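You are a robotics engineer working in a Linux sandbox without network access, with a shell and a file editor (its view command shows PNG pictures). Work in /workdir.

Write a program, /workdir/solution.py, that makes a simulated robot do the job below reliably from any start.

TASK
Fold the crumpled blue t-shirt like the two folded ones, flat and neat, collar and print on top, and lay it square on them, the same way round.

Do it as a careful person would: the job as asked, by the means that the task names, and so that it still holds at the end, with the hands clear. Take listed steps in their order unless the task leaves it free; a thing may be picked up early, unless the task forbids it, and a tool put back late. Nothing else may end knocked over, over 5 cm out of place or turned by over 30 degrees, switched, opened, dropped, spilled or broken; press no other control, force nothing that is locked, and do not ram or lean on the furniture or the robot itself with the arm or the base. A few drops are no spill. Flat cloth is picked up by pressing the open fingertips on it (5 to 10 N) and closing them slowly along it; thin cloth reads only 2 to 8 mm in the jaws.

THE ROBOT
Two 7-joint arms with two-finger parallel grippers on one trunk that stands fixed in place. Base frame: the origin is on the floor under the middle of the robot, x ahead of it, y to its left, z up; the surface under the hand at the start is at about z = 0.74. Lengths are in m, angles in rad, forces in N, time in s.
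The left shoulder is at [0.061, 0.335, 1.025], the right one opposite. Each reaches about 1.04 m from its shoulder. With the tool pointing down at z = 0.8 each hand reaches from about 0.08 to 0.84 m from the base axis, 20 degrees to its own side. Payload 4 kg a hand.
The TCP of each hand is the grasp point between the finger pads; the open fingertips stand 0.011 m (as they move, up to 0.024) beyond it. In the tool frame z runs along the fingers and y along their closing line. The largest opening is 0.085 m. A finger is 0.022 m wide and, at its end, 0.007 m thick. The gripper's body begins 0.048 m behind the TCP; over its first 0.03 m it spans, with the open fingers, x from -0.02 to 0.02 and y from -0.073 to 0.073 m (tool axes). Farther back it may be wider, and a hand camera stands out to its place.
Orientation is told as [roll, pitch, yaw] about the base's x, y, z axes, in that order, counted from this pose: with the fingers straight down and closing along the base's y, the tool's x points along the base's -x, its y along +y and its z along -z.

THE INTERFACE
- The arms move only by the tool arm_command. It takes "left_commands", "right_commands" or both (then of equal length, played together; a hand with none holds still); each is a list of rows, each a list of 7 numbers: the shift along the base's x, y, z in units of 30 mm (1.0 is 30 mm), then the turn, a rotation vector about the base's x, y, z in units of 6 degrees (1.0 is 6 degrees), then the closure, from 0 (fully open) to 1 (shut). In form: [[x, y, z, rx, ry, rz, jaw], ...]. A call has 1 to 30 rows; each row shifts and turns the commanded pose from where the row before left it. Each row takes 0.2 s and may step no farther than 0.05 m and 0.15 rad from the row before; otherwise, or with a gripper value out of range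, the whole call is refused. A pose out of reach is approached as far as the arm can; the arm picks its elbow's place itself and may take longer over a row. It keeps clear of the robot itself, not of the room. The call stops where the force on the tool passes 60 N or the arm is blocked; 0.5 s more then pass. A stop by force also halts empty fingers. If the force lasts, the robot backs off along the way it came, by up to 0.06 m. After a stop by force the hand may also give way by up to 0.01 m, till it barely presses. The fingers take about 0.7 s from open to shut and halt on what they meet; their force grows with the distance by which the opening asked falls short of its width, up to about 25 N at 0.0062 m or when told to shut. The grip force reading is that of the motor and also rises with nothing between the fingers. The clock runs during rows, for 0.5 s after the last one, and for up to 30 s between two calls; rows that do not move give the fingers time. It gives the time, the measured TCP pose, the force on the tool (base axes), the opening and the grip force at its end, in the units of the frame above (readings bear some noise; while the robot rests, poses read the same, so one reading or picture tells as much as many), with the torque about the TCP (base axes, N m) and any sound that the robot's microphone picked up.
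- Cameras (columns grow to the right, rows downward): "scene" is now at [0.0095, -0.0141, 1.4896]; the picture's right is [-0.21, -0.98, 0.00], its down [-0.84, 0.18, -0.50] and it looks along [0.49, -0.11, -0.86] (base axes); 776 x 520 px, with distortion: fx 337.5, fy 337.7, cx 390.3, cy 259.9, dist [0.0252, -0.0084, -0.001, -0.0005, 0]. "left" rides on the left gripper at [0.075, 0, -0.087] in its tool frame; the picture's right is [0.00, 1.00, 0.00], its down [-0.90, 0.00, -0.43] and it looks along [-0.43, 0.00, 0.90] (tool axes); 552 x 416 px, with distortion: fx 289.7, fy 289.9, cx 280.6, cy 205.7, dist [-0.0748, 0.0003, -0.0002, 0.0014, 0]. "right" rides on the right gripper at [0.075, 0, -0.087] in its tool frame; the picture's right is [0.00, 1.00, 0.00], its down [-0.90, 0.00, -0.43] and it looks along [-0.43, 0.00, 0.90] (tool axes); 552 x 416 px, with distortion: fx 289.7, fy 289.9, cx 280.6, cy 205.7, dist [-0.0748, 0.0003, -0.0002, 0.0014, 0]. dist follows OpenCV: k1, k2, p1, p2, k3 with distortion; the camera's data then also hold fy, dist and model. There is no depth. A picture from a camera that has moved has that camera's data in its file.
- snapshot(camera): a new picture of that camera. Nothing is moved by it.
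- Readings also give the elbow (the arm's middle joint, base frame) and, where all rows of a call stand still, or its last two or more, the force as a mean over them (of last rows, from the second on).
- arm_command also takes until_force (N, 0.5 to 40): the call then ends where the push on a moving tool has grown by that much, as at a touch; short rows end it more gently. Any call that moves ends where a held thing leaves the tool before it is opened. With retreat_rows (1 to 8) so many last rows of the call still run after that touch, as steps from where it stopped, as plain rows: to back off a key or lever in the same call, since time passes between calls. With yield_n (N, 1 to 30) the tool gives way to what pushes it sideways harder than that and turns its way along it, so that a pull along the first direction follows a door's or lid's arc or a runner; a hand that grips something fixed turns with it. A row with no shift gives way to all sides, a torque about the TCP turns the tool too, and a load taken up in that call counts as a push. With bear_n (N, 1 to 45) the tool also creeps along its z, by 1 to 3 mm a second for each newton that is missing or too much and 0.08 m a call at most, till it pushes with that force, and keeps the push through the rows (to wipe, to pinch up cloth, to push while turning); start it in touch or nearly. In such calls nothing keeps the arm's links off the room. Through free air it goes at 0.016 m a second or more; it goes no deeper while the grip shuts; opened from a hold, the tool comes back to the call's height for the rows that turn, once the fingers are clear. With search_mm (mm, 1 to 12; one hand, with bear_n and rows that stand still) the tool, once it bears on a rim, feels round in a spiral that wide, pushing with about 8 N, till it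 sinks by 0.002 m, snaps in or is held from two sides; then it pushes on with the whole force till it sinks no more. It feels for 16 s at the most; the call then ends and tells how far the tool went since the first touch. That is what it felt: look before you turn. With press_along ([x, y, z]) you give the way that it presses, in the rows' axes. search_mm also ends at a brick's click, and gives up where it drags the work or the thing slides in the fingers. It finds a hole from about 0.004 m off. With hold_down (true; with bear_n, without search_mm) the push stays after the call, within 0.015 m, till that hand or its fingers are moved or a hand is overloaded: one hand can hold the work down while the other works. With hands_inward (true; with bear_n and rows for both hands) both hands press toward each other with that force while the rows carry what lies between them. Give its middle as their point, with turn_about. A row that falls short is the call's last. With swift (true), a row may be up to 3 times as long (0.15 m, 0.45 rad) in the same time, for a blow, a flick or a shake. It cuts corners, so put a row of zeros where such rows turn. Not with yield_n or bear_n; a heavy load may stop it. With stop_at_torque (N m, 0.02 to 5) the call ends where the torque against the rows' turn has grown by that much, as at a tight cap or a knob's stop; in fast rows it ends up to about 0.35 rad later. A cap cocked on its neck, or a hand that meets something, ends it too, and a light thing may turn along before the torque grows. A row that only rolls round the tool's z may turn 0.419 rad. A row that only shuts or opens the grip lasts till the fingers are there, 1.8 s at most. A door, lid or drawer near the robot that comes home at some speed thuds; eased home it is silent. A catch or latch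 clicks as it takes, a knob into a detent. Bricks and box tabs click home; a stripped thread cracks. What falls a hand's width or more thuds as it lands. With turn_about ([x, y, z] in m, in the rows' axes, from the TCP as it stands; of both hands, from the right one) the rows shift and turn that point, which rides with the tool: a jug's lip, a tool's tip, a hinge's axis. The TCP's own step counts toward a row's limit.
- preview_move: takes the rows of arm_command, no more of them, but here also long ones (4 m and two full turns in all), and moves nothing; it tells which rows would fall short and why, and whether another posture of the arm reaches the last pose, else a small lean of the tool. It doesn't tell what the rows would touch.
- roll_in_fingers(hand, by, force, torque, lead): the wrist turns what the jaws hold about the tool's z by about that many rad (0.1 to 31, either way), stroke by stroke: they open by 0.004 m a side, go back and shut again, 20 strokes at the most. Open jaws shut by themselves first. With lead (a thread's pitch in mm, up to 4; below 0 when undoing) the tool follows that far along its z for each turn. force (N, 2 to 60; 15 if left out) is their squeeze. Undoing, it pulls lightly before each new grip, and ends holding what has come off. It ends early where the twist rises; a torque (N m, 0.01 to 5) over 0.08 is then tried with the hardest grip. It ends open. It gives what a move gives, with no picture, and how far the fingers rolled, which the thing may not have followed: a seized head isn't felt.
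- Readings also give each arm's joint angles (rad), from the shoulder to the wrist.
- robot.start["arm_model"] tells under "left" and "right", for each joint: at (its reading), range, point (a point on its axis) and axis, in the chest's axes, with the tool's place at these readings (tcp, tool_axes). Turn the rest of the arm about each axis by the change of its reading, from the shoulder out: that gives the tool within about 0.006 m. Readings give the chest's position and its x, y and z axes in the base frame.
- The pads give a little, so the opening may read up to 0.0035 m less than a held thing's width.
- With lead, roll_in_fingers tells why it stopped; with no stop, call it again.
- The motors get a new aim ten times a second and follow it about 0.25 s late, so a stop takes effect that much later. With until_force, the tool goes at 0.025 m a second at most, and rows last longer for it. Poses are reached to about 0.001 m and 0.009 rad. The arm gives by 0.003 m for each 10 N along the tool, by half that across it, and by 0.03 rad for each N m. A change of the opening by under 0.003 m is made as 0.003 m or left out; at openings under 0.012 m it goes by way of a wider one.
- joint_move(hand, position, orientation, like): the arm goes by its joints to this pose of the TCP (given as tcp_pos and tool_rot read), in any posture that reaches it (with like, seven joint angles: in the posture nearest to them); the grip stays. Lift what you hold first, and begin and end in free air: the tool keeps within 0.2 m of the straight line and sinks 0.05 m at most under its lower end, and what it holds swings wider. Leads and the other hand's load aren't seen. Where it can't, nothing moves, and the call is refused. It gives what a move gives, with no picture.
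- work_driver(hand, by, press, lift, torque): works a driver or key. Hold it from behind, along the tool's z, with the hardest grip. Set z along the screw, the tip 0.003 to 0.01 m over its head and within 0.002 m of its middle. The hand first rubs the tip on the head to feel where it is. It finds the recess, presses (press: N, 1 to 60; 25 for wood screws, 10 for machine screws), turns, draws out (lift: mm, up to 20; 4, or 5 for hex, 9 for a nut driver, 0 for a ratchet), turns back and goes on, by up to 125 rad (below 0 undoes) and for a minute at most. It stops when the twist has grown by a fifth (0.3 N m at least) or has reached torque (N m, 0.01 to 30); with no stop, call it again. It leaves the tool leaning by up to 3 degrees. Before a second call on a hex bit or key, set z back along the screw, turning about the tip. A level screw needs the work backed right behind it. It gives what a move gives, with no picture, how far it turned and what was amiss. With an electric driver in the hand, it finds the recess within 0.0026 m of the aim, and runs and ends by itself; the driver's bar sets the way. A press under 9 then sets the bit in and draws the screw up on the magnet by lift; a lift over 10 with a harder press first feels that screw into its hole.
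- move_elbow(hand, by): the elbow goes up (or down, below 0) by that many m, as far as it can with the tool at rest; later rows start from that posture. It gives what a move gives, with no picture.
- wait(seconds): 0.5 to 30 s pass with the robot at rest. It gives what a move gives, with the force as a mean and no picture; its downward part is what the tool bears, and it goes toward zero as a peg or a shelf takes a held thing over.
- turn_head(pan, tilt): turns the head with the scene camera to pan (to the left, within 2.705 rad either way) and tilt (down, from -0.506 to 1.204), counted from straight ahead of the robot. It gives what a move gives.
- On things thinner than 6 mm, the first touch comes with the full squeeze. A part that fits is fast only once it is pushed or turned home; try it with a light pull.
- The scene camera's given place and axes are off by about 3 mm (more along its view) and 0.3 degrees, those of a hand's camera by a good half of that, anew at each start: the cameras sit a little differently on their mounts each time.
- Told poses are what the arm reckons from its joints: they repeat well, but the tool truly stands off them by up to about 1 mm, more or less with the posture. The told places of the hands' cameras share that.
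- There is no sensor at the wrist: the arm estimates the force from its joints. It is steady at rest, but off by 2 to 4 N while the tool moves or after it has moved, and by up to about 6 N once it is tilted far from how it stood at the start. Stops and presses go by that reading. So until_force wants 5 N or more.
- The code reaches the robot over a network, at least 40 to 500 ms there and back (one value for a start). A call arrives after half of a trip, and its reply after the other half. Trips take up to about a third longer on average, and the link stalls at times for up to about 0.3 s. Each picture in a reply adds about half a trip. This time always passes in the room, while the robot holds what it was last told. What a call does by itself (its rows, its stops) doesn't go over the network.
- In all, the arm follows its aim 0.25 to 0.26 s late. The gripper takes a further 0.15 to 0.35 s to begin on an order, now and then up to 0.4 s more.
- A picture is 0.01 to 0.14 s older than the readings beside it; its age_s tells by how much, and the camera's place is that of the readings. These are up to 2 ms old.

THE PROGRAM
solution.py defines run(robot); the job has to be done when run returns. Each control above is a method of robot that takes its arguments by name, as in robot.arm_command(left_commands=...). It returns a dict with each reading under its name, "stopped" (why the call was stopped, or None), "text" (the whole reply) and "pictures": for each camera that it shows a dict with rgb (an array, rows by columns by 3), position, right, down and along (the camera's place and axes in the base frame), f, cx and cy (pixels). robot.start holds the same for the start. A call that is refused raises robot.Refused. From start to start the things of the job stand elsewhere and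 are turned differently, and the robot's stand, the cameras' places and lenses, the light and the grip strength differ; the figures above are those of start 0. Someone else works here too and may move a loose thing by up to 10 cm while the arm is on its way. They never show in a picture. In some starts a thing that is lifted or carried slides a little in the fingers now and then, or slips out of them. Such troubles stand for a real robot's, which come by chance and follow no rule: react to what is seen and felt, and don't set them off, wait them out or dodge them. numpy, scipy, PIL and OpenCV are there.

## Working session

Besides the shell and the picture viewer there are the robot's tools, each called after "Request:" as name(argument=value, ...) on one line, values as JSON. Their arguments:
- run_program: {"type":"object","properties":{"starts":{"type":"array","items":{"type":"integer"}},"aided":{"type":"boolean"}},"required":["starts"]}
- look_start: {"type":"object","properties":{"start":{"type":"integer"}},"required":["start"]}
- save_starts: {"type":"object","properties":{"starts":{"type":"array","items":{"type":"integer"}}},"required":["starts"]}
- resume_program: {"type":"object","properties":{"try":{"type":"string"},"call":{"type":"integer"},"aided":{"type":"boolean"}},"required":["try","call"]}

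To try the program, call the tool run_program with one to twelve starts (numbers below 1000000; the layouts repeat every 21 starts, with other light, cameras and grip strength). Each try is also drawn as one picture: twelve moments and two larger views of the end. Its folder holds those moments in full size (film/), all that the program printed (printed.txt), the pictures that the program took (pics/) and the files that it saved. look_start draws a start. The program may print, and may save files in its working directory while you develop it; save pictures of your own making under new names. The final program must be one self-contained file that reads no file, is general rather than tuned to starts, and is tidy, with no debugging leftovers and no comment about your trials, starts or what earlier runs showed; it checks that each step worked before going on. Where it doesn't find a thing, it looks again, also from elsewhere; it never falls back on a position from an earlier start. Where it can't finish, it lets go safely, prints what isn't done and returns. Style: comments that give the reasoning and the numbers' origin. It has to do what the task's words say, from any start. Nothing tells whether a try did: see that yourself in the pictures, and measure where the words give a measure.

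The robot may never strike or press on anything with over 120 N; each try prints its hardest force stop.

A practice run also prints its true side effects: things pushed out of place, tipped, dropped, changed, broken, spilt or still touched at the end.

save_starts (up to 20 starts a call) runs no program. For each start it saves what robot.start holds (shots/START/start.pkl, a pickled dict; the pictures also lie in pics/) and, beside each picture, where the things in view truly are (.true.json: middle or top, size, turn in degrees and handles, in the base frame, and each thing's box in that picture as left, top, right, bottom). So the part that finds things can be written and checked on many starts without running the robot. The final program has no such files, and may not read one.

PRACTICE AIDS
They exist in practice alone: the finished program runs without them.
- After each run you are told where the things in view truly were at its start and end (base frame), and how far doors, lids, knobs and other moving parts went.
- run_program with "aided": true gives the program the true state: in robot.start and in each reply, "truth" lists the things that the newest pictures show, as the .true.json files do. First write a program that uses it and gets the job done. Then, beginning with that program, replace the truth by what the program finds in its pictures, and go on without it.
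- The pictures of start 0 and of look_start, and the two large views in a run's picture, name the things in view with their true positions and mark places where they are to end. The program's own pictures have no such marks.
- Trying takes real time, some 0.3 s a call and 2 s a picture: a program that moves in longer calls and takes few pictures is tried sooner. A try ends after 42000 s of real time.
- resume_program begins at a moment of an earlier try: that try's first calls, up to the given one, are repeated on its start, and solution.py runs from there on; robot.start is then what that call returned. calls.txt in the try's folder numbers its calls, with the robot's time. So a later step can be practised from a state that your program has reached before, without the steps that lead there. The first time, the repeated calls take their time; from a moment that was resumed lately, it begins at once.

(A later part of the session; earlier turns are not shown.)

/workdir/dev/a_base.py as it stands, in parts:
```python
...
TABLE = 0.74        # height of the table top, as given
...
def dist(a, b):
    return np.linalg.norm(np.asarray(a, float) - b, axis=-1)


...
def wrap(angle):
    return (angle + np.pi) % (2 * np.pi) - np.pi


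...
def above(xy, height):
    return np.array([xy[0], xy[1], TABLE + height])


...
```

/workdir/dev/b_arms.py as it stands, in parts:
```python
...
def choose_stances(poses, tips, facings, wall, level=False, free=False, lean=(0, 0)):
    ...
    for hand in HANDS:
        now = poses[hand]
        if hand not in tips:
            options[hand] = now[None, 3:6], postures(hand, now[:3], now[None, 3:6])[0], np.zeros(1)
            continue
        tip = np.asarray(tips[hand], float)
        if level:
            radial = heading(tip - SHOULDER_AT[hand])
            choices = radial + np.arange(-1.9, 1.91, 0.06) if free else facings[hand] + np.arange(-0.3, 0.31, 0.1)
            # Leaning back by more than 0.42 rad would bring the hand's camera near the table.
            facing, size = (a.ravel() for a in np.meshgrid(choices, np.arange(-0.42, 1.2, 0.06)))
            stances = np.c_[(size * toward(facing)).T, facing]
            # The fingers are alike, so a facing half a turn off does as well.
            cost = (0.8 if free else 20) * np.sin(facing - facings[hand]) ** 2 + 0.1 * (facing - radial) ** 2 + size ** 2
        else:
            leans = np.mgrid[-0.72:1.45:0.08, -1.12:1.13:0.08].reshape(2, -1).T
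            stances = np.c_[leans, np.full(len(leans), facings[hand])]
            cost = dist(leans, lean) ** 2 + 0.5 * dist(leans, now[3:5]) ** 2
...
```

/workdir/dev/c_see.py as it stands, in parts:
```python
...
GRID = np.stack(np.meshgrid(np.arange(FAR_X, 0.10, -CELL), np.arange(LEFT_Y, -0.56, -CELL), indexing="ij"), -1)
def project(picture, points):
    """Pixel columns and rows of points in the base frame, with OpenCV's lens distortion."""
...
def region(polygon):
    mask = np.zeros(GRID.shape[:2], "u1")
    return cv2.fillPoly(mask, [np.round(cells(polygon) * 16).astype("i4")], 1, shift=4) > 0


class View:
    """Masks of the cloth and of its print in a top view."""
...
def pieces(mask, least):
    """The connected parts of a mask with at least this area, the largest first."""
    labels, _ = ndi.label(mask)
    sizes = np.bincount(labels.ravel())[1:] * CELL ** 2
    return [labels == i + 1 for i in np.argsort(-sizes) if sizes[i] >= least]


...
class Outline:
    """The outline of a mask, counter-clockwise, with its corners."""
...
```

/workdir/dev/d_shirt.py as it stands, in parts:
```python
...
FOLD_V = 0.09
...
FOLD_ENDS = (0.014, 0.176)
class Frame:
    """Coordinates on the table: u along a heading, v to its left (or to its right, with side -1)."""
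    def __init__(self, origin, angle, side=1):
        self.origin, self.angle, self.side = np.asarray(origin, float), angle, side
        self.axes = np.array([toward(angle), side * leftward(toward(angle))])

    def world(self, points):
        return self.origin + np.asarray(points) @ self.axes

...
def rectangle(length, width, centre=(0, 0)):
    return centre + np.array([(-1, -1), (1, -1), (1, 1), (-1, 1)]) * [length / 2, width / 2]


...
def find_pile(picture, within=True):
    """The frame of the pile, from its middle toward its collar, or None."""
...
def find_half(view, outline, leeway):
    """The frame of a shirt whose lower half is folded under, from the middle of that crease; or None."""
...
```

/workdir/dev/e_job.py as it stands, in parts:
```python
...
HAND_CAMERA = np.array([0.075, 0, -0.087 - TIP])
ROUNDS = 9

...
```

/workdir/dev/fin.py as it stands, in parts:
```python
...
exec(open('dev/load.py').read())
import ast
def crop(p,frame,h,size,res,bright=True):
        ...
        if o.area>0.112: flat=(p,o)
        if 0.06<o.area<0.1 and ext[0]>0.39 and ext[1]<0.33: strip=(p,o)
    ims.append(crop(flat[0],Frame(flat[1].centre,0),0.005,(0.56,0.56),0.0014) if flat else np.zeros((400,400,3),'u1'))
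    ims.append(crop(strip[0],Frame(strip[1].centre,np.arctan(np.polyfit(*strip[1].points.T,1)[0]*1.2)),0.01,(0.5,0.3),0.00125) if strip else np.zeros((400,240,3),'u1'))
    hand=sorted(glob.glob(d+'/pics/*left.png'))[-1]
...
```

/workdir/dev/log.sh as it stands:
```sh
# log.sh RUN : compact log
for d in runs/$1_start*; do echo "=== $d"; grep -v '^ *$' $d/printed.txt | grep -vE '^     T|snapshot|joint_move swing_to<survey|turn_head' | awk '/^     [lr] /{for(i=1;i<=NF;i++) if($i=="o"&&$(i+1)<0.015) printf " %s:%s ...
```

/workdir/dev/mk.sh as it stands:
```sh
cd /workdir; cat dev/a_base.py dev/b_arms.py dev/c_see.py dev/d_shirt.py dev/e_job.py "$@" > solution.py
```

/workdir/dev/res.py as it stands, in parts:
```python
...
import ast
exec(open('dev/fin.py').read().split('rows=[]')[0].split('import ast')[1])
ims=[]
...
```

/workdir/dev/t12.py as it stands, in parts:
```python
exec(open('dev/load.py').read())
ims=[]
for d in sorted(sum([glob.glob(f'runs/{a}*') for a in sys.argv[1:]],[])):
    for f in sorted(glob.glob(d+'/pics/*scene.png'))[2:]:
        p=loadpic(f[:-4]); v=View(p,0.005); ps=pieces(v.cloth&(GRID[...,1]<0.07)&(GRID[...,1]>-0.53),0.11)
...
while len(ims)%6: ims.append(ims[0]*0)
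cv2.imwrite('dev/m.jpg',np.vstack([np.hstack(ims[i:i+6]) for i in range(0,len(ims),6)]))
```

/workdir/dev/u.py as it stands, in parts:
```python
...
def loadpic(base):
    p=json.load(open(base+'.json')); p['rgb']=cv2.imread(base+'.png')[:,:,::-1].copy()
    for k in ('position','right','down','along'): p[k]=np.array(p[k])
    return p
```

View /workdir/runs/017_start9/film.png

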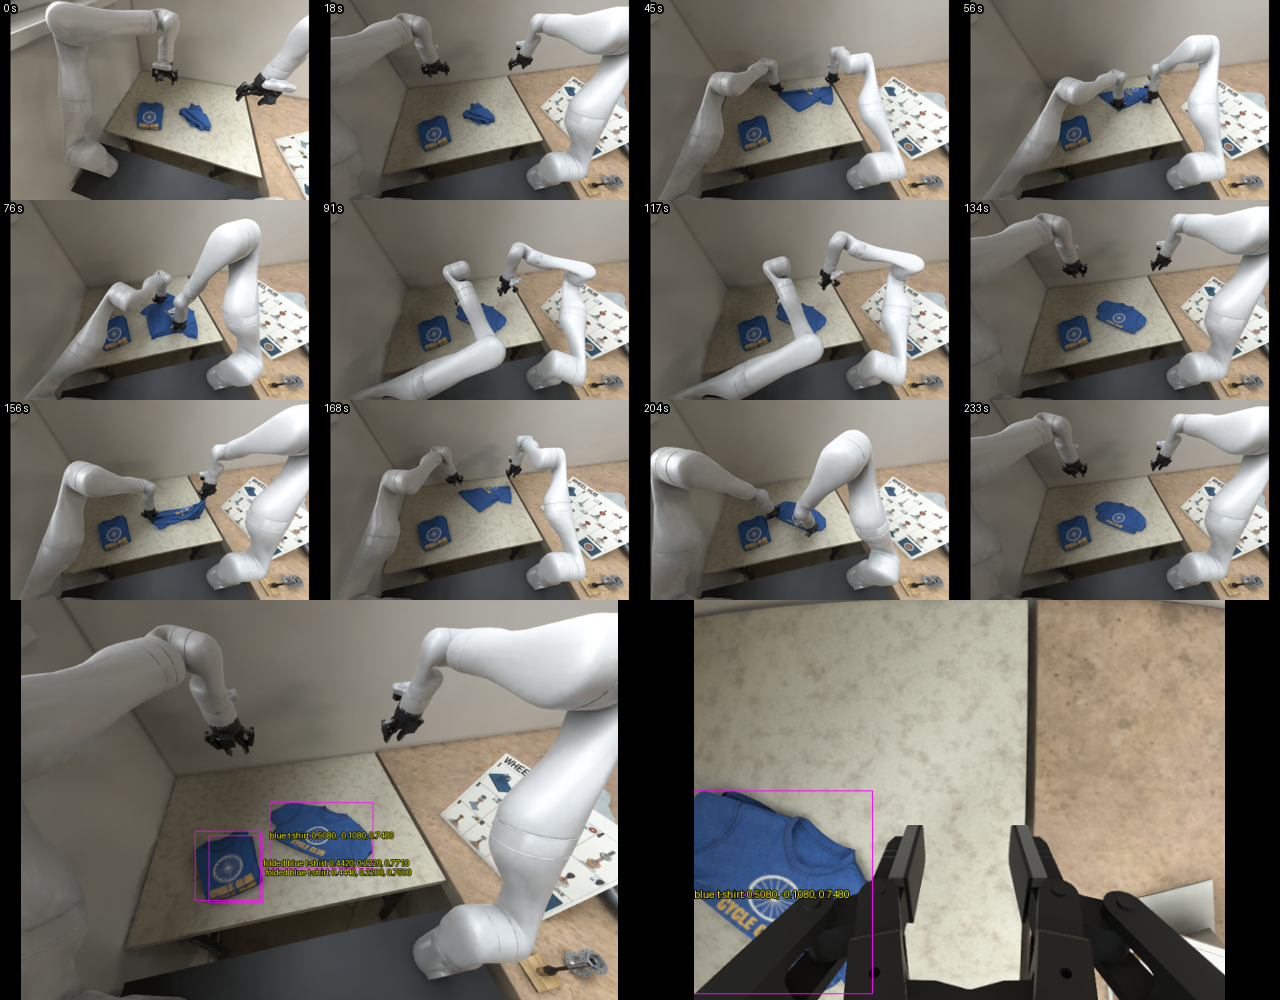

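```bash
cd /workdir; cat dev/load.py; cat dev/y_resume.py; cat runs/017_start9/calls.txt | head -30; ls runs/017_start9/pics | head -40
cat > dev/t17.py <<'E'
"""halved shirts with fit"""
exec(open('dev/load.py').read())
def crop(p,frame,h,size,res):
    n=(np.array(size)/res).astype(int); U,V=np.meshgrid((n[0]/2-np.arange(n[0]))*res,(n[1]/2-np.arange(n[1]))*res,indexing='ij')
    P=frame.world(np.stack([U,V],-1)); c,r=project(p,np.dstack([P,np.full(U.shape,TABLE+h)]))
    im=cv2.remap(p['rgb'],c.astype('f4'),r.astype('f4'),cv2.INTER_CUBIC)[:,:,::-1]
    g=max(np.percentile(im[...,0],80),1); return np.clip((im/g)**0.8*200,0,255).astype('u1').copy()
ims=[]
for d in sorted(sum([glob.glob(f'runs/{a}*') for a in sys.argv[1:]],[])):
    last=None
    for f in sorted(glob.glob(d+'/pics/*scene.png'))[2:]:
        p=loadpic(f[:-4]); v=View(p,0.005)
        pile=find_pile(loadpic(sorted(glob.glob(d+'/pics/*scene.png'))[1][:-4]),GRID[...,1]>0.05)
        hid=region(pile.world(rectangle(0.27,0.25)))
        ps=pieces(v.cloth&~hid&(GRID[...,1]>-0.53),0.03)
        if not ps: continue
        o=Outline(ps[0]); h=find_half(v,o,60)
        if h is None or (last is not None and dist(last,h.origin)<0.003): continue
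        last=h.origin
        c=Frame(h.world((0.11,0)),h.angle); im=crop(p,c,0.005,(0.32,0.56),0.001)
        px=lambda u,v:(int(280-v*1000),int(160-(u-0.11)*1000))
        cv2.rectangle(im,px(0,0.093),px(0.225,-0.093),(0,0,255),1)
        for u in FOLD_ENDS: cv2.circle(im,px(u,-FOLD_V),4,(0,255,0),1)
        cv2.putText(im,f[5:],(4,14),0,0.5,(0,0,255)); ims.append(im)
while len(ims)%2: ims.append(ims[0]*0)
cv2.imwrite('dev/m.jpg',np.vstack([np.hstack(ims[i:i+2]) for i in range(0,len(ims),2)]),[1,88])
E
python3 dev/t17.py 017 > /dev/null
```

```text
import sys,glob,json,time,pickle,re; sys.path.insert(0,'dev')
exec(''.join(open(f'dev/{n}.py').read() for n in ('a_base','b_arms','c_see','d_shirt')))
from u import loadpic
np.set_printoptions(suppress=True,precision=4,linewidth=200)
def px(q): return cells(q).round().astype(int)

FRONT = {k:f for f,ks in {.192:(0,1,10,11,15,18),.246:(9,12),.29:(2,3,6,7,8,13,14,17),.392:(4,16,19),.496:(5,)}.items() for k in ks}
def setup(robot):
    job = Job(robot); job.front = FRONT[START]; job.head = HEAD_POSES[0]
    job.arms.wall = job.front + 0.7; job.far = min(job.arms.wall - 0.07, 0.98)
    job.pile = find_pile(job.snapshot()); print("pile", job.pile.origin)
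    return job

def run(robot):
    job = setup(robot)
    thick = job.find_shirt(job.picture, 0.015)
    job.halve_and_stack(find_strip(job.view, thick, 400), thick)
    lies_square(job.peek(), job.pile)
    job.park(); job.snapshot()
1 7.4 s joint_move
2 16.6 s joint_move
3 18.0 s turn_head
4 18.1 s snapshot
5 26.9 s arm_command
6 31.5 s arm_command
7 31.6 s snapshot
8 36.0 s arm_command
9 39.1 s arm_command
10 41.7 s arm_command
11 45.1 s arm_command
12 45.2 s snapshot
13 47.5 s arm_command
14 47.5 s snapshot
15 56.5 s arm_command
16 62.9 s arm_command
17 66.8 s arm_command
18 66.8 s snapshot
19 76.0 s arm_command
20 83.1 s arm_command
21 85.9 s arm_command
22 86.0 s snapshot
23 91.2 s arm_command
24 92.8 s arm_command
25 94.1 s arm_command
26 102.3 s joint_move
27 110.3 s joint_move
28 110.4 s snapshot
29 114.7 s arm_command
30 116.5 s arm_command
000_left.json
000_left.png
000_right.json
000_right.png
000_scene.json
000_scene.png
006_scene.json
006_scene.png
010_scene.json
010_scene.png
017_scene.json
017_scene.png
019_scene.json
019_scene.png
025_scene.json
025_scene.png
031_scene.json
031_scene.png
040_scene.json
040_scene.png
049_scene.json
049_scene.png
053_scene.json
053_scene.png
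060_scene.json
060_scene.png
062_scene.json
062_scene.png
068_scene.json
068_scene.png
073_scene.json
073_scene.png
```

View /workdir/dev/m.jpg

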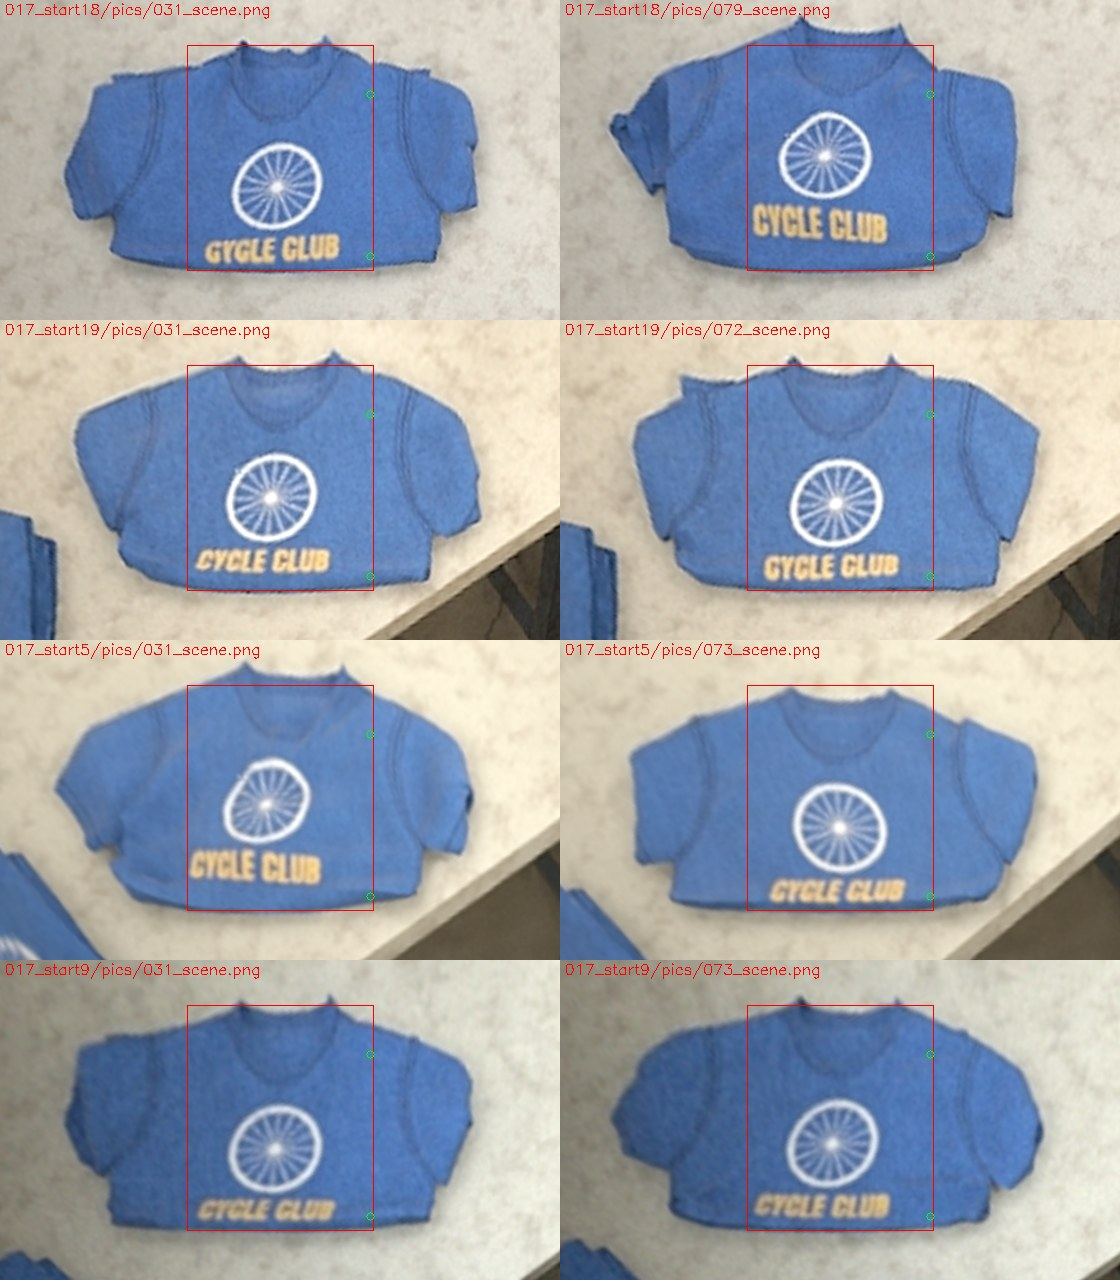

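```bash
cd /workdir; python3 - <<'E'
import re
s=open('dev/b_arms.py').read()
s=s.replace("""            choices = radial + np.arange(-1.9, 1.91, 0.06) if free else facings[hand] + np.arange(-0.3, 0.31, 0.1)
""","""            choices = radial + (np.arange(-1.9, 1.91, 0.06) if free
                                else wrap(facings[hand] - radial) + np.arange(-0.3, 0.31, 0.1))
""")
open('dev/b_arms.py','w').write(s)
s=open('dev/d_shirt.py').read()
s=s.replace("np.asarray(origin, float), angle, side","np.asarray(origin, float), wrap(angle), side")
open('dev/d_shirt.py','w').write(s)
s=open('dev/e_job.py').read()
s=s.replace("ROUNDS = 9","ROUNDS = 6")
open('dev/e_job.py','w').write(s)
E
cat dev/fake2.py dev/fake.py; sh dev/mk.sh dev/z_debug.py
```

```text
"""Kinematic check of the folding steps on synthetic geometry."""
src=open('dev/fake.py').read().split('import solution')[0]; exec(src)
import solution as S, json, io, contextlib, types
np.set_printoptions(suppress=True,precision=2,linewidth=200)
FR={k:f for f,ks in {.19:(0,1,10,11,15,18),.246:(9,12),.29:(2,3,6,7,8,13,14,17),.39:(4,16,19),.496:(5,)}.items() for k in ks}
def seg(p,q,n=6): return p+np.linspace(0,1,n)[:,None]*(q-p)
class F2(Fake):
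    def arm_command(s,**kw):
        n=max(len(kw.get(h+'_commands',[])) for h in S.HANDS); clear=9; W=set()
        for i in range(n):
            b=io.StringIO()
            with contextlib.redirect_stdout(b): r=Fake.arm_command(s,**{k:(v[i:i+1] if k.endswith('commands') else v) for k,v in kw.items()})
            for l in b.getvalue().split('\n'):
                if l.strip(): W.add(re.sub(r' row \d+','',l.strip()[5:]))
            B=[]
            for h in S.HANDS:
                x,Rm,_,pts=s.arm[h].fk(s.arm[h].q); z=Rm[:,2]; tip=x+S.TIP*z
                B.append(np.vstack([tip-S.HAND_BALLS[:,:1]*z+S.HAND_BALLS[:,1:2]*Rm[:,0],pts[5]+np.array([.33,.67,1])[:,None]*(pts[3]-pts[5]),pts[3]+np.array([.25,.5])[:,None]*(pts[1]-pts[3])]))
            clear=min(clear,(S.cdist(*B)-S.BALL_RADII[:,None]-S.BALL_RADII).min())
        fr=sys._getframe(1); names=[]
        while fr: names.append(fr.f_code.co_name); fr=fr.f_back
        if W or clear<0.02 or os.environ.get('A'): print('   ',[n for n in names if n not in('run','play','<module>')][:2],'clear',round(clear,3),sorted(W)[-3:])
        return r
import re
for k in map(int,sys.argv[1:]):
  for side in (-1,1):
    f=F2(k,[f'shots/{k}/pics/000_scene.png']); job=S.Job(f); job.front=FR[k]; job.arms.wall=job.front+0.7; job.far=min(job.arms.wall-0.07,0.98)
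    with contextlib.redirect_stdout(io.StringIO()):
        for h in ('right','left'): job.arms.swing_to(h,S.PARK[h],S.PARK_STANCE,S.PARK_JOINTS[h])
    job.pile=S.find_pile(job.snapshot()); job.follow_pile=lambda p:None; print(k,'side',side,'pile',job.pile.origin,round(np.degrees(job.pile.angle)))
    near=max(job.front+0.04,0.31)
    job.pinch_corners=lambda c: job.pinch({h:x.point for h,x in c.items()},dict.fromkeys(S.HANDS,0.),free=True)
    job.view=types.SimpleNamespace(ink=np.ones(99,bool)); sh=types.SimpleNamespace(mask=np.ones(99,bool),centre=np.array([near+0.35,-0.2]))
    C=lambda p: S.Corner(np.array(p),None,0,0)
    job.lay_by_side(sh,C((near+0.15,-0.21-side*0.14)),C((near+0.17,-0.21+side*0.16)))
    frame=S.Frame((near+0.2,-0.21-side*0.2),side*1.33)
    job.halve(list(frame.world([(0.2,0.141),(0.2,-0.141)])))
    if side==1: continue
    half=job.half_place(); print('   half',half.origin)
    job.fold_onto_pile(half)
    job.robot.snapshot=lambda camera:dict(pictures={camera:None}); job.peek()
"""Dry run: a kinematic stand-in that replays saved pictures, to catch coding errors. usage: fake.py start pic1 pic2 ..."""
import sys,pickle,glob,numpy as np,copy; sys.path.insert(0,'dev'); sys.path.insert(0,'.')
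from u import loadpic
from scipy.spatial.transform import Rotation as R
from kin import Arm,DOWN
import os
P,K=(3,0.2) if os.environ.get('M','3')=='3' else (1,0.03)
class Refused(Exception): pass
class Fake:
    Refused=Refused
    def __init__(s,k,pics):
        s.start=pickle.load(open(f'shots/{k}/start.pkl','rb')); s.s={a:b for a,b in s.start.items() if a!='pictures'}; s.s['text']=''; s.s['stopped']=None; s.pics=pics
        s.arm={h:Arm(s.start['arm_model'][h]) for h in ('left','right')}
    def arm_command(s,**kw):
        for h in ('left','right'):
            rows=kw.get(h+'_commands')
            if rows is None: continue
            assert 1<=len(rows)<=30
            a=s.arm[h]; half=np.diff(a.rng)[:,0]/2; mid=a.rng.mean(1); log=[]
            for r in rows:
                lim=3 if kw.get('swift') else 1
                assert np.linalg.norm(r[:3])*0.03<=0.05*lim and np.linalg.norm(r[3:6])*np.radians(6)<=0.15*lim,r
                for _ in range(2):
                    s.s[h+'_tcp_pos']=np.array(s.s[h+'_tcp_pos'])+np.array(r[:3])*0.015
                    rr=R.from_rotvec(np.array(r[3:6])*np.radians(3))*R.from_euler('xyz',s.s[h+'_tool_rot']); s.s[h+'_tool_rot']=rr.as_euler('xyz')
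                    a.q=a.solve(a.q,s.s[h+'_tcp_pos'],rr.as_matrix()@DOWN,k=K,ref=lambda q:-np.sign(q-mid)*np.abs((q-mid)/half)**P/half*9,n=4)
                    x,_,_,pts=a.fk(a.q); log.append((pts[3,1],abs(a.q[1]),np.linalg.norm(x-s.s[h+'_tcp_pos']),np.max((np.abs(a.q-mid)/half)[[0,1,2,4,5,6]]),pts[3,0]))
                s.s[h+'_elbow']=pts[3]; s.s[h+'_joint angles']=list(a.q)
                if os.environ.get('V')==h: print('        ',np.round(a.q,2),'w',np.round(pts[5],2),'e',np.round(pts[3],2))
                s.s[h+'_opening']=max(0.004,0.085*(1-r[6]))
            n=len(rows); log=np.array(log); w=[]
            if h=='left' and log[:,0].max()>0.33: w.append(f'elbow y {log[:,0].max():.2f}')
            if log[:,1].min()<0.2: w.append(f'j2 {log[:,1].min():.2f}')
            if log[:,2].max()>0.004: w.append(f'short {log[:,2].max():.3f} row {log[:,2].argmax()//2}')
            if log[:,3].max()>0.85: w.append(f'limit {log[:,3].max():.2f}')
            if log[:,4].min()<0.08: w.append(f'elbow x {log[:,4].min():.2f}')
            if w: print('     WARN',h,*w)
        s.s['time_s']=round(s.s['time_s']+0.2*n+1,1)
        return dict(s.s)
    def joint_move(s,hand,position,orientation,like=None):
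        s.s[hand+'_tcp_pos']=np.array(position); s.s[hand+'_tool_rot']=orientation; a=s.arm[hand]; a.q=a.solve(np.array(like,float),np.array(position),R.from_euler('xyz',orientation).as_matrix()@DOWN,n=40); print('q',a.q); return dict(s.s)
    def turn_head(s,**k): return dict(s.s)
    def wait(s,**k): return dict(s.s)
    def snapshot(s,camera):
        f=s.pics.pop(0) if len(s.pics)>1 else s.pics[0]
        return dict(s.s,pictures={camera:loadpic(f[:-4])})
import solution
solution.run(Fake(int(sys.argv[1]),sys.argv[2:]))
```

Request:
run_program(starts=[5,9,18,19], aided=true)

```text
start 5: the program ran to its end; ended at 128 s after 34 calls; force stops 0; side effects: none; picture: runs/018_start5/film.png
truly, at the start (base frame, m): blue t-shirt middle [0.681, -0.101, 0.765], its own corners (two of the hem, then the upper outer ends) [[0.62, -0.13, 0.742], [0.69, -0.124, 0.767], [0.628, -0.037, 0.741], [0.693, -0.18, 0.741]], the middle of its top edge [0.716, -0.006, 0.741], 20% lying open; folded blue t-shirt middle [0.685, 0.242, 0.771], turned -82.0 degrees; folded blue t-shirt middle [0.687, 0.239, 0.75], turned -84.0 degrees; hub axle middle [0.225, -0.58, 0.833], turned 180.0 degrees
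truly, at the end (base frame, m): blue t-shirt middle [0.684, 0.232, 0.795], its own corners (two of the hem, then the upper outer ends) [[0.74, 0.237, 0.783], [0.757, 0.185, 0.796], [0.713, 0.256, 0.79], [0.705, 0.227, 0.782]], the middle of its top edge [0.81, 0.231, 0.78], 31% lying open; folded blue t-shirt middle [0.685, 0.242, 0.771], turned -82.0 degrees; folded blue t-shirt middle [0.687, 0.239, 0.75], turned -84.0 degrees

start 9: the program ran to its end; ended at 120 s after 33 calls; force stops 0; side effects: none; picture: runs/018_start9/film.png
truly, at the start (base frame, m): blue t-shirt middle [0.516, -0.107, 0.765], its own corners (two of the hem, then the upper outer ends) [[0.454, -0.081, 0.742], [0.505, -0.129, 0.767], [0.527, -0.024, 0.741], [0.466, -0.169, 0.741]], the middle of its top edge [0.61, -0.068, 0.741], 21% lying open; folded blue t-shirt middle [0.442, 0.222, 0.771], turned -75.0 degrees; folded blue t-shirt middle [0.444, 0.22, 0.75], turned -78.0 degrees
truly, at the end (base frame, m): blue t-shirt middle [0.443, 0.212, 0.794], its own corners (two of the hem, then the upper outer ends) [[0.518, 0.266, 0.783], [0.526, 0.189, 0.787], [0.456, 0.244, 0.786], [0.469, 0.206, 0.782]], the middle of its top edge [0.569, 0.22, 0.778], 31% lying open; folded blue t-shirt middle [0.442, 0.222, 0.771], turned -75.0 degrees; folded blue t-shirt middle [0.444, 0.22, 0.75], turned -78.0 degrees

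start 18: the program ran to its end; ended at 127 s after 33 calls; force stops 0; side effects: none; picture: runs/018_start18/film.png
truly, at the start (base frame, m): blue t-shirt middle [0.357, -0.097, 0.765], its own corners (two of the hem, then the upper outer ends) [[0.293, -0.12, 0.742], [0.363, -0.121, 0.767], [0.31, -0.028, 0.741], [0.361, -0.177, 0.741]], the middle of its top edge [0.401, -0.006, 0.741], 21% lying open; folded blue t-shirt middle [0.398, 0.209, 0.771], turned -64.0 degrees; folded blue t-shirt middle [0.4, 0.198, 0.75], turned -66.0 degrees
truly, at the end (base frame, m): blue t-shirt middle [0.396, 0.198, 0.795], its own corners (two of the hem, then the upper outer ends) [[0.458, 0.261, 0.783], [0.479, 0.189, 0.791], [0.402, 0.237, 0.792], [0.431, 0.187, 0.783]], the middle of its top edge [0.508, 0.237, 0.783], 30% lying open; folded blue t-shirt middle [0.398, 0.209, 0.771], turned -64.0 degrees; folded blue t-shirt middle [0.4, 0.198, 0.75], turned -66.0 degrees

start 19: the program ran to its end; ended at 121 s after 33 calls; force stops 0; side effects: none; picture: runs/018_start19/film.png
truly, at the start (base frame, m): blue t-shirt middle [0.585, -0.103, 0.765], its own corners (two of the hem, then the upper outer ends) [[0.52, -0.123, 0.742], [0.59, -0.127, 0.767], [0.54, -0.032, 0.741], [0.586, -0.183, 0.741]], the middle of its top edge [0.632, -0.014, 0.741], 21% lying open; folded blue t-shirt middle [0.626, 0.205, 0.771], turned -118.0 degrees; folded blue t-shirt middle [0.619, 0.203, 0.75], turned -121.0 degrees
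truly, at the end (base frame, m): blue t-shirt middle [0.614, 0.194, 0.795], its own corners (two of the hem, then the upper outer ends) [[0.714, 0.186, 0.783], [0.645, 0.116, 0.794], [0.642, 0.208, 0.795], [0.627, 0.171, 0.783]], the middle of its top edge [0.718, 0.119, 0.776], 31% lying open; folded blue t-shirt middle [0.626, 0.205, 0.771], turned -118.0 degrees; folded blue t-shirt middle [0.619, 0.203, 0.75], turned -121.0 degrees
```

```bash
cd /workdir; python3 - <<'E'
s=open('dev/fin.py').read()
s=s.replace("""        if 0.06<o.area<0.1 and ext[0]>0.39 and ext[1]<0.33: strip=(p,o)
""","""        with contextlib.redirect_stdout(io.StringIO()): h=find_half(v,Outline(pieces(v.cloth&~region(pile.world(rectangle(0.27,0.25)))&(GRID[...,1]>-0.53),0.001)[0]),60)
        if h: strip=(p,h)
""")
s=s.replace("import ast","import ast,io,contextlib")
s=s.replace("crop(strip[0],Frame(strip[1].centre,np.arctan(np.polyfit(*strip[1].points.T,1)[0]*1.2)),0.01,(0.5,0.3),0.00125) if strip else np.zeros((400,240,3),'u1')","crop(strip[0],Frame(strip[1].world((0.11,0)),strip[1].angle),0.005,(0.5,0.5),0.00125) if strip else np.zeros((400,400,3),'u1')")
open('dev/fin.py','w').write(s)
E
python3 dev/fin.py 018; sh dev/log.sh 018 | cut -c1-200 | awk '/^===/{print; p=0} /^waist/{p=1} p'
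```

```text
018_start18 seen pile [-0.001  0.003] top 0.832 neck [ 0.111 -0.023] box [[0.096, -0.101], [0.095, 0.088], [-0.095, 0.088], [-0.11, -0.096]] own [[0.077, 0.02, 0.001], [0.064, -0.053, 0.009], [0.016, 0.023, 0.01], [0.02, -0.034, 0.001]]
018_start19 seen pile [-0.001 -0.001] top 0.835 neck [ 0.122 -0.033] box [[0.097, 0.079], [-0.089, 0.088], [-0.114, -0.098], [0.104, -0.113]] own [[0.087, 0.025, 0.001], [0.059, -0.07, 0.012], [0.013, 0.01, 0.013], [0.017, -0.03, 0.001]]
018_start5 seen pile [-0.002  0.003] top 0.823 neck [ 0.122 -0.028] box [[0.111, -0.108], [0.1, 0.08], [-0.097, 0.083], [-0.106, -0.098]] own [[0.054, -0.013, 0.001], [0.063, -0.066, 0.014], [0.03, 0.01, 0.008], [0.018, -0.018, 0.0]]
018_start9 seen pile [0.007 0.003] top 0.819 neck [ 0.122 -0.035] box [[0.111, -0.105], [0.101, 0.075], [-0.08, 0.097], [-0.108, -0.097]] own [[0.085, 0.023, 0.001], [0.073, -0.054, 0.005], [0.019, 0.018, 0.004], [0.022, -0.022, 0.0]]
=== runs/018_start18
waist [array([ 0.648, -0.136]), array([ 0.38 , -0.204])] -75.8 seen [ 0.277  0.003  0.002  0.072 -0.009  0.176] error 2.6 area 0.1342
#19 [82.0] pinch<halve 13  l:0.0031/36.0 r:0.0031/35.9
#20 [88.9] halve 23  l:0.0029/35.6 r:0.0031/35.9
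#21 [92.4] park<halve 7 
pile now (array([0.396, 0.212]), np.float64(25.44894986927479))
half [ 0.425 -0.074] -36.7 seen [ 0.079  0.224 -0.008 -0.     0.089  0.003  0.163 -0.151] error 2.8 area 0.0746
#23 [102.1] pinch<fold_onto_pile 13  l:0.0055/36.1 r:0.0065/22.2
#24 [105.5] fold_onto_pile 9  l:0.0055/35.5 r:0.006/21.5
pile now (array([0.396, 0.212]), np.float64(25.691881390409385))
#26 [109.8] fold_onto_pile 13  l:0.0053/36.1 r:0.0053/36.2
#28 [114.4] fold_onto_pile 17  l:0.0048/35.2 r:0.0053/35.6
#29 [119.2] peek 13 
packet u -0.111 0.119 v -0.108 0.092 overhang [0.006 0.015] wheel [ 0.011 -0.012]
#31 [122.7] park 8 
#32 [126.5] joint_move swing_to<park  
=== runs/018_start19
waist [array([ 0.766, -0.119]), array([ 0.498, -0.2  ])] -73.1 seen [ 0.281  0.002  0.002  0.072 -0.008  0.085] error 1.4 area 0.1299
#19 [82.3] pinch<halve 12  l:0.0028/44.7 r:0.0032/44.6
#20 [89.1] halve 23  l:0.0024/45.0 r:0.0032/44.8
#21 [92.1] park<halve 7 
pile now (array([0.625, 0.205]), np.float64(-28.496547196247366))
half [ 0.488 -0.071] -37.3 seen [ 0.091  0.234 -0.009 -0.006  0.093  0.008  0.157 -0.16 ] error 5.3 area 0.0743
#23 [101.6] pinch<fold_onto_pile 13  l:0.0052/45.1 r:0.0064/44.9
#24 [104.3] fold_onto_pile 9  l:0.0052/44.9 r:0.006/45.3
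pile now (array([0.625, 0.205]), np.float64(-28.397225389897642))
#26 [108.4] fold_onto_pile 10  l:0.0052/44.7 r:0.006/45.2
#28 [113.1] fold_onto_pile 17  l:0.0052/44.6 r:0.0056/44.7
#29 [117.2] peek 13 
#31 [119.3] park 4 
Not done: the shirt lies on the pile, but not square
#33 [121.0] park<clear 2 
=== runs/018_start5
waist [array([ 0.867, -0.13 ]), array([ 0.602, -0.197])] -75.7 seen [ 0.273  0.003  0.002  0.084  0.01  -0.022] error 0.6 area 0.1315
#19 [69.2] pinch<halve 13  l:0.0025/27.4 r:0.0032/27.8
#20 [75.1] halve 23  l:0.0025/27.9 r:0.0032/27.9
#21 [78.6] park<halve 7 
pile now (array([0.683, 0.244]), np.float64(7.404732052670068))
half [ 0.576 -0.031] -35.8 seen [ 0.084  0.237 -0.016 -0.002  0.086  0.008  0.168 -0.146] error 8.2 area 0.0765
#23 [88.9] pinch<fold_onto_pile 13  l:0.0036/7.8 r:0.0055/23.8
#24 [98.7] pinch<fold_onto_pile 12  l:0.0036/26.0
#25 [108.3] pinch<fold_onto_pile 12  l:0.0036/28.1
#26 [110.9] fold_onto_pile 9  l:0.0036/27.2 r:0.0055/22.6
pile now (array([0.683, 0.245]), np.float64(7.604248728063992))
#28 [115.1] fold_onto_pile 11  l:0.0036/28.0 r:0.0051/22.6
#30 [120.3] fold_onto_pile 17  l:0.0036/27.4 r:0.0051/22.3
#31 [125.1] peek 13 
packet u -0.121 0.123 v -0.114 0.09 overhang [0.011 0.021] wheel [ 0.008 -0.021]
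#33 [128.2] park 6 
=== runs/018_start9
waist [array([ 0.637, -0.121]), array([ 0.369, -0.201])] -73.3 seen [ 0.279  0.002  0.002  0.088 -0.    -0.013] error 0.2 area 0.1292
#19 [80.3] pinch<halve 13  l:0.0029/37.7 r:0.0032/37.7
#20 [87.2] halve 23  l:0.0029/37.8 r:0.0032/37.5
#21 [90.7] park<halve 7 
pile now (array([0.448, 0.227]), np.float64(14.006257132432523))
half [ 0.434 -0.049] -37.0 seen [ 0.086  0.226 -0.01  -0.007  0.095  0.004  0.163 -0.154] error 2.7 area 0.0755
#23 [96.5] pinch<fold_onto_pile 13  l:0.0049/37.9 r:0.0068/22.4
#24 [99.3] fold_onto_pile 9  l:0.0049/37.4 r:0.0068/21.7
pile now (array([0.448, 0.227]), np.float64(14.08201645753098))
#26 [103.7] fold_onto_pile 12  l:0.0049/38.3 r:0.0065/20.3
#28 [108.1] fold_onto_pile 16  l:0.0043/37.9 r:0.0065/20.6
#29 [112.8] peek 13 
packet u -0.118 0.119 v -0.115 0.093 overhang [0.007 0.022] wheel [ 0.014 -0.02 ]
#31 [116.2] park 7 
#32 [120.0] joint_move swing_to<park  
```

View /workdir/dev/m.jpg

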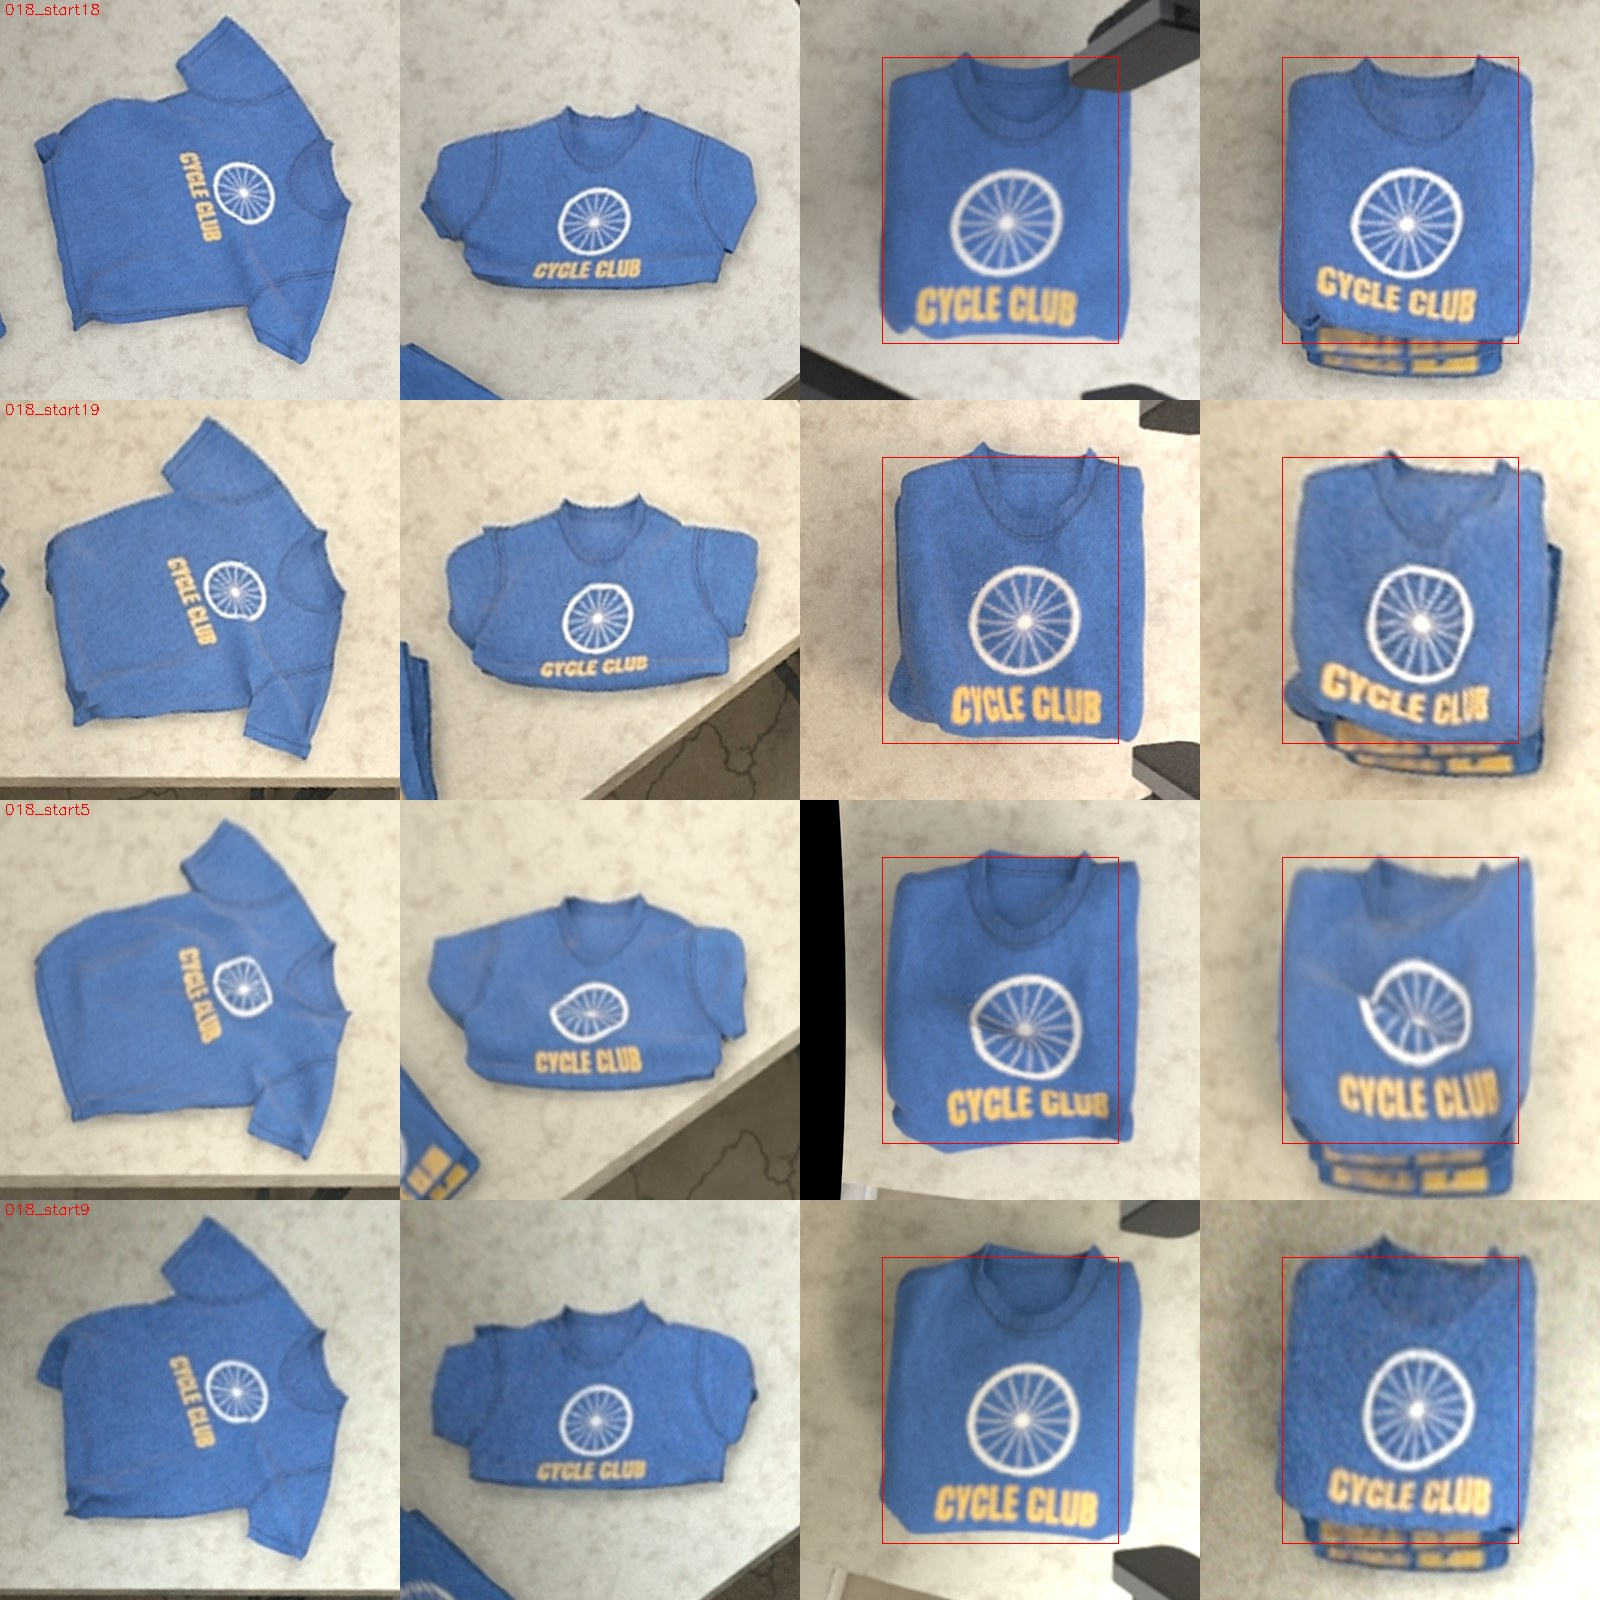

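```bash
cd /workdir; ls runs/018_start19/film runs/018_start19/pics; python3 - <<'E'
import cv2,glob,numpy as np
exec(open('dev/load.py').read())
ims=[]
for k in (18,19,5,9):
    d=f'runs/018_start{k}'; pics=sorted(glob.glob(d+'/pics/*scene.png'))
    pile=find_pile(loadpic(pics[1][:-4]),GRID[...,1]>0.05); row=[]
    for f in (pics[-3],pics[-2],pics[-1]):
        p=loadpic(f[:-4]); h=0.05 if f==pics[-1] else 0.2
        c,r=project(p,above(pile.origin,h)); c,r=int(c),int(r); w=70 if f==pics[-1] else 150
        if f==pics[-3]: c+=110
        im=cv2.copyMakeBorder(p['rgb'],200,200,200,200,0)[r-w+200:r+w+200,c-w+200:c+w+200,::-1]
        row.append(cv2.resize(im,(420,420),interpolation=cv2.INTER_CUBIC))
    ims.append(np.hstack(row))
cv2.imwrite('dev/m.jpg',np.vstack(ims))
E
```

```text
runs/018_start19/film:
00_0s.png
01_18s.png
02_28s.png
03_41s.png
04_51s.png
05_62s.png
06_70s.png
07_82s.png
08_92s.png
09_104s.png
10_117s.png
11_121s.png

runs/018_start19/pics:
000_left.json
000_left.png
000_right.json
000_right.png
000_scene.json
000_scene.png
006_scene.json
006_scene.png
010_scene.json
010_scene.png
017_scene.json
017_scene.png
019_scene.json
019_scene.png
025_scene.json
025_scene.png
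031_scene.json
031_scene.png
035_scene.json
035_scene.png
037_scene.json
037_scene.png
041_left.json
041_left.png
043_scene.json
043_scene.png
```

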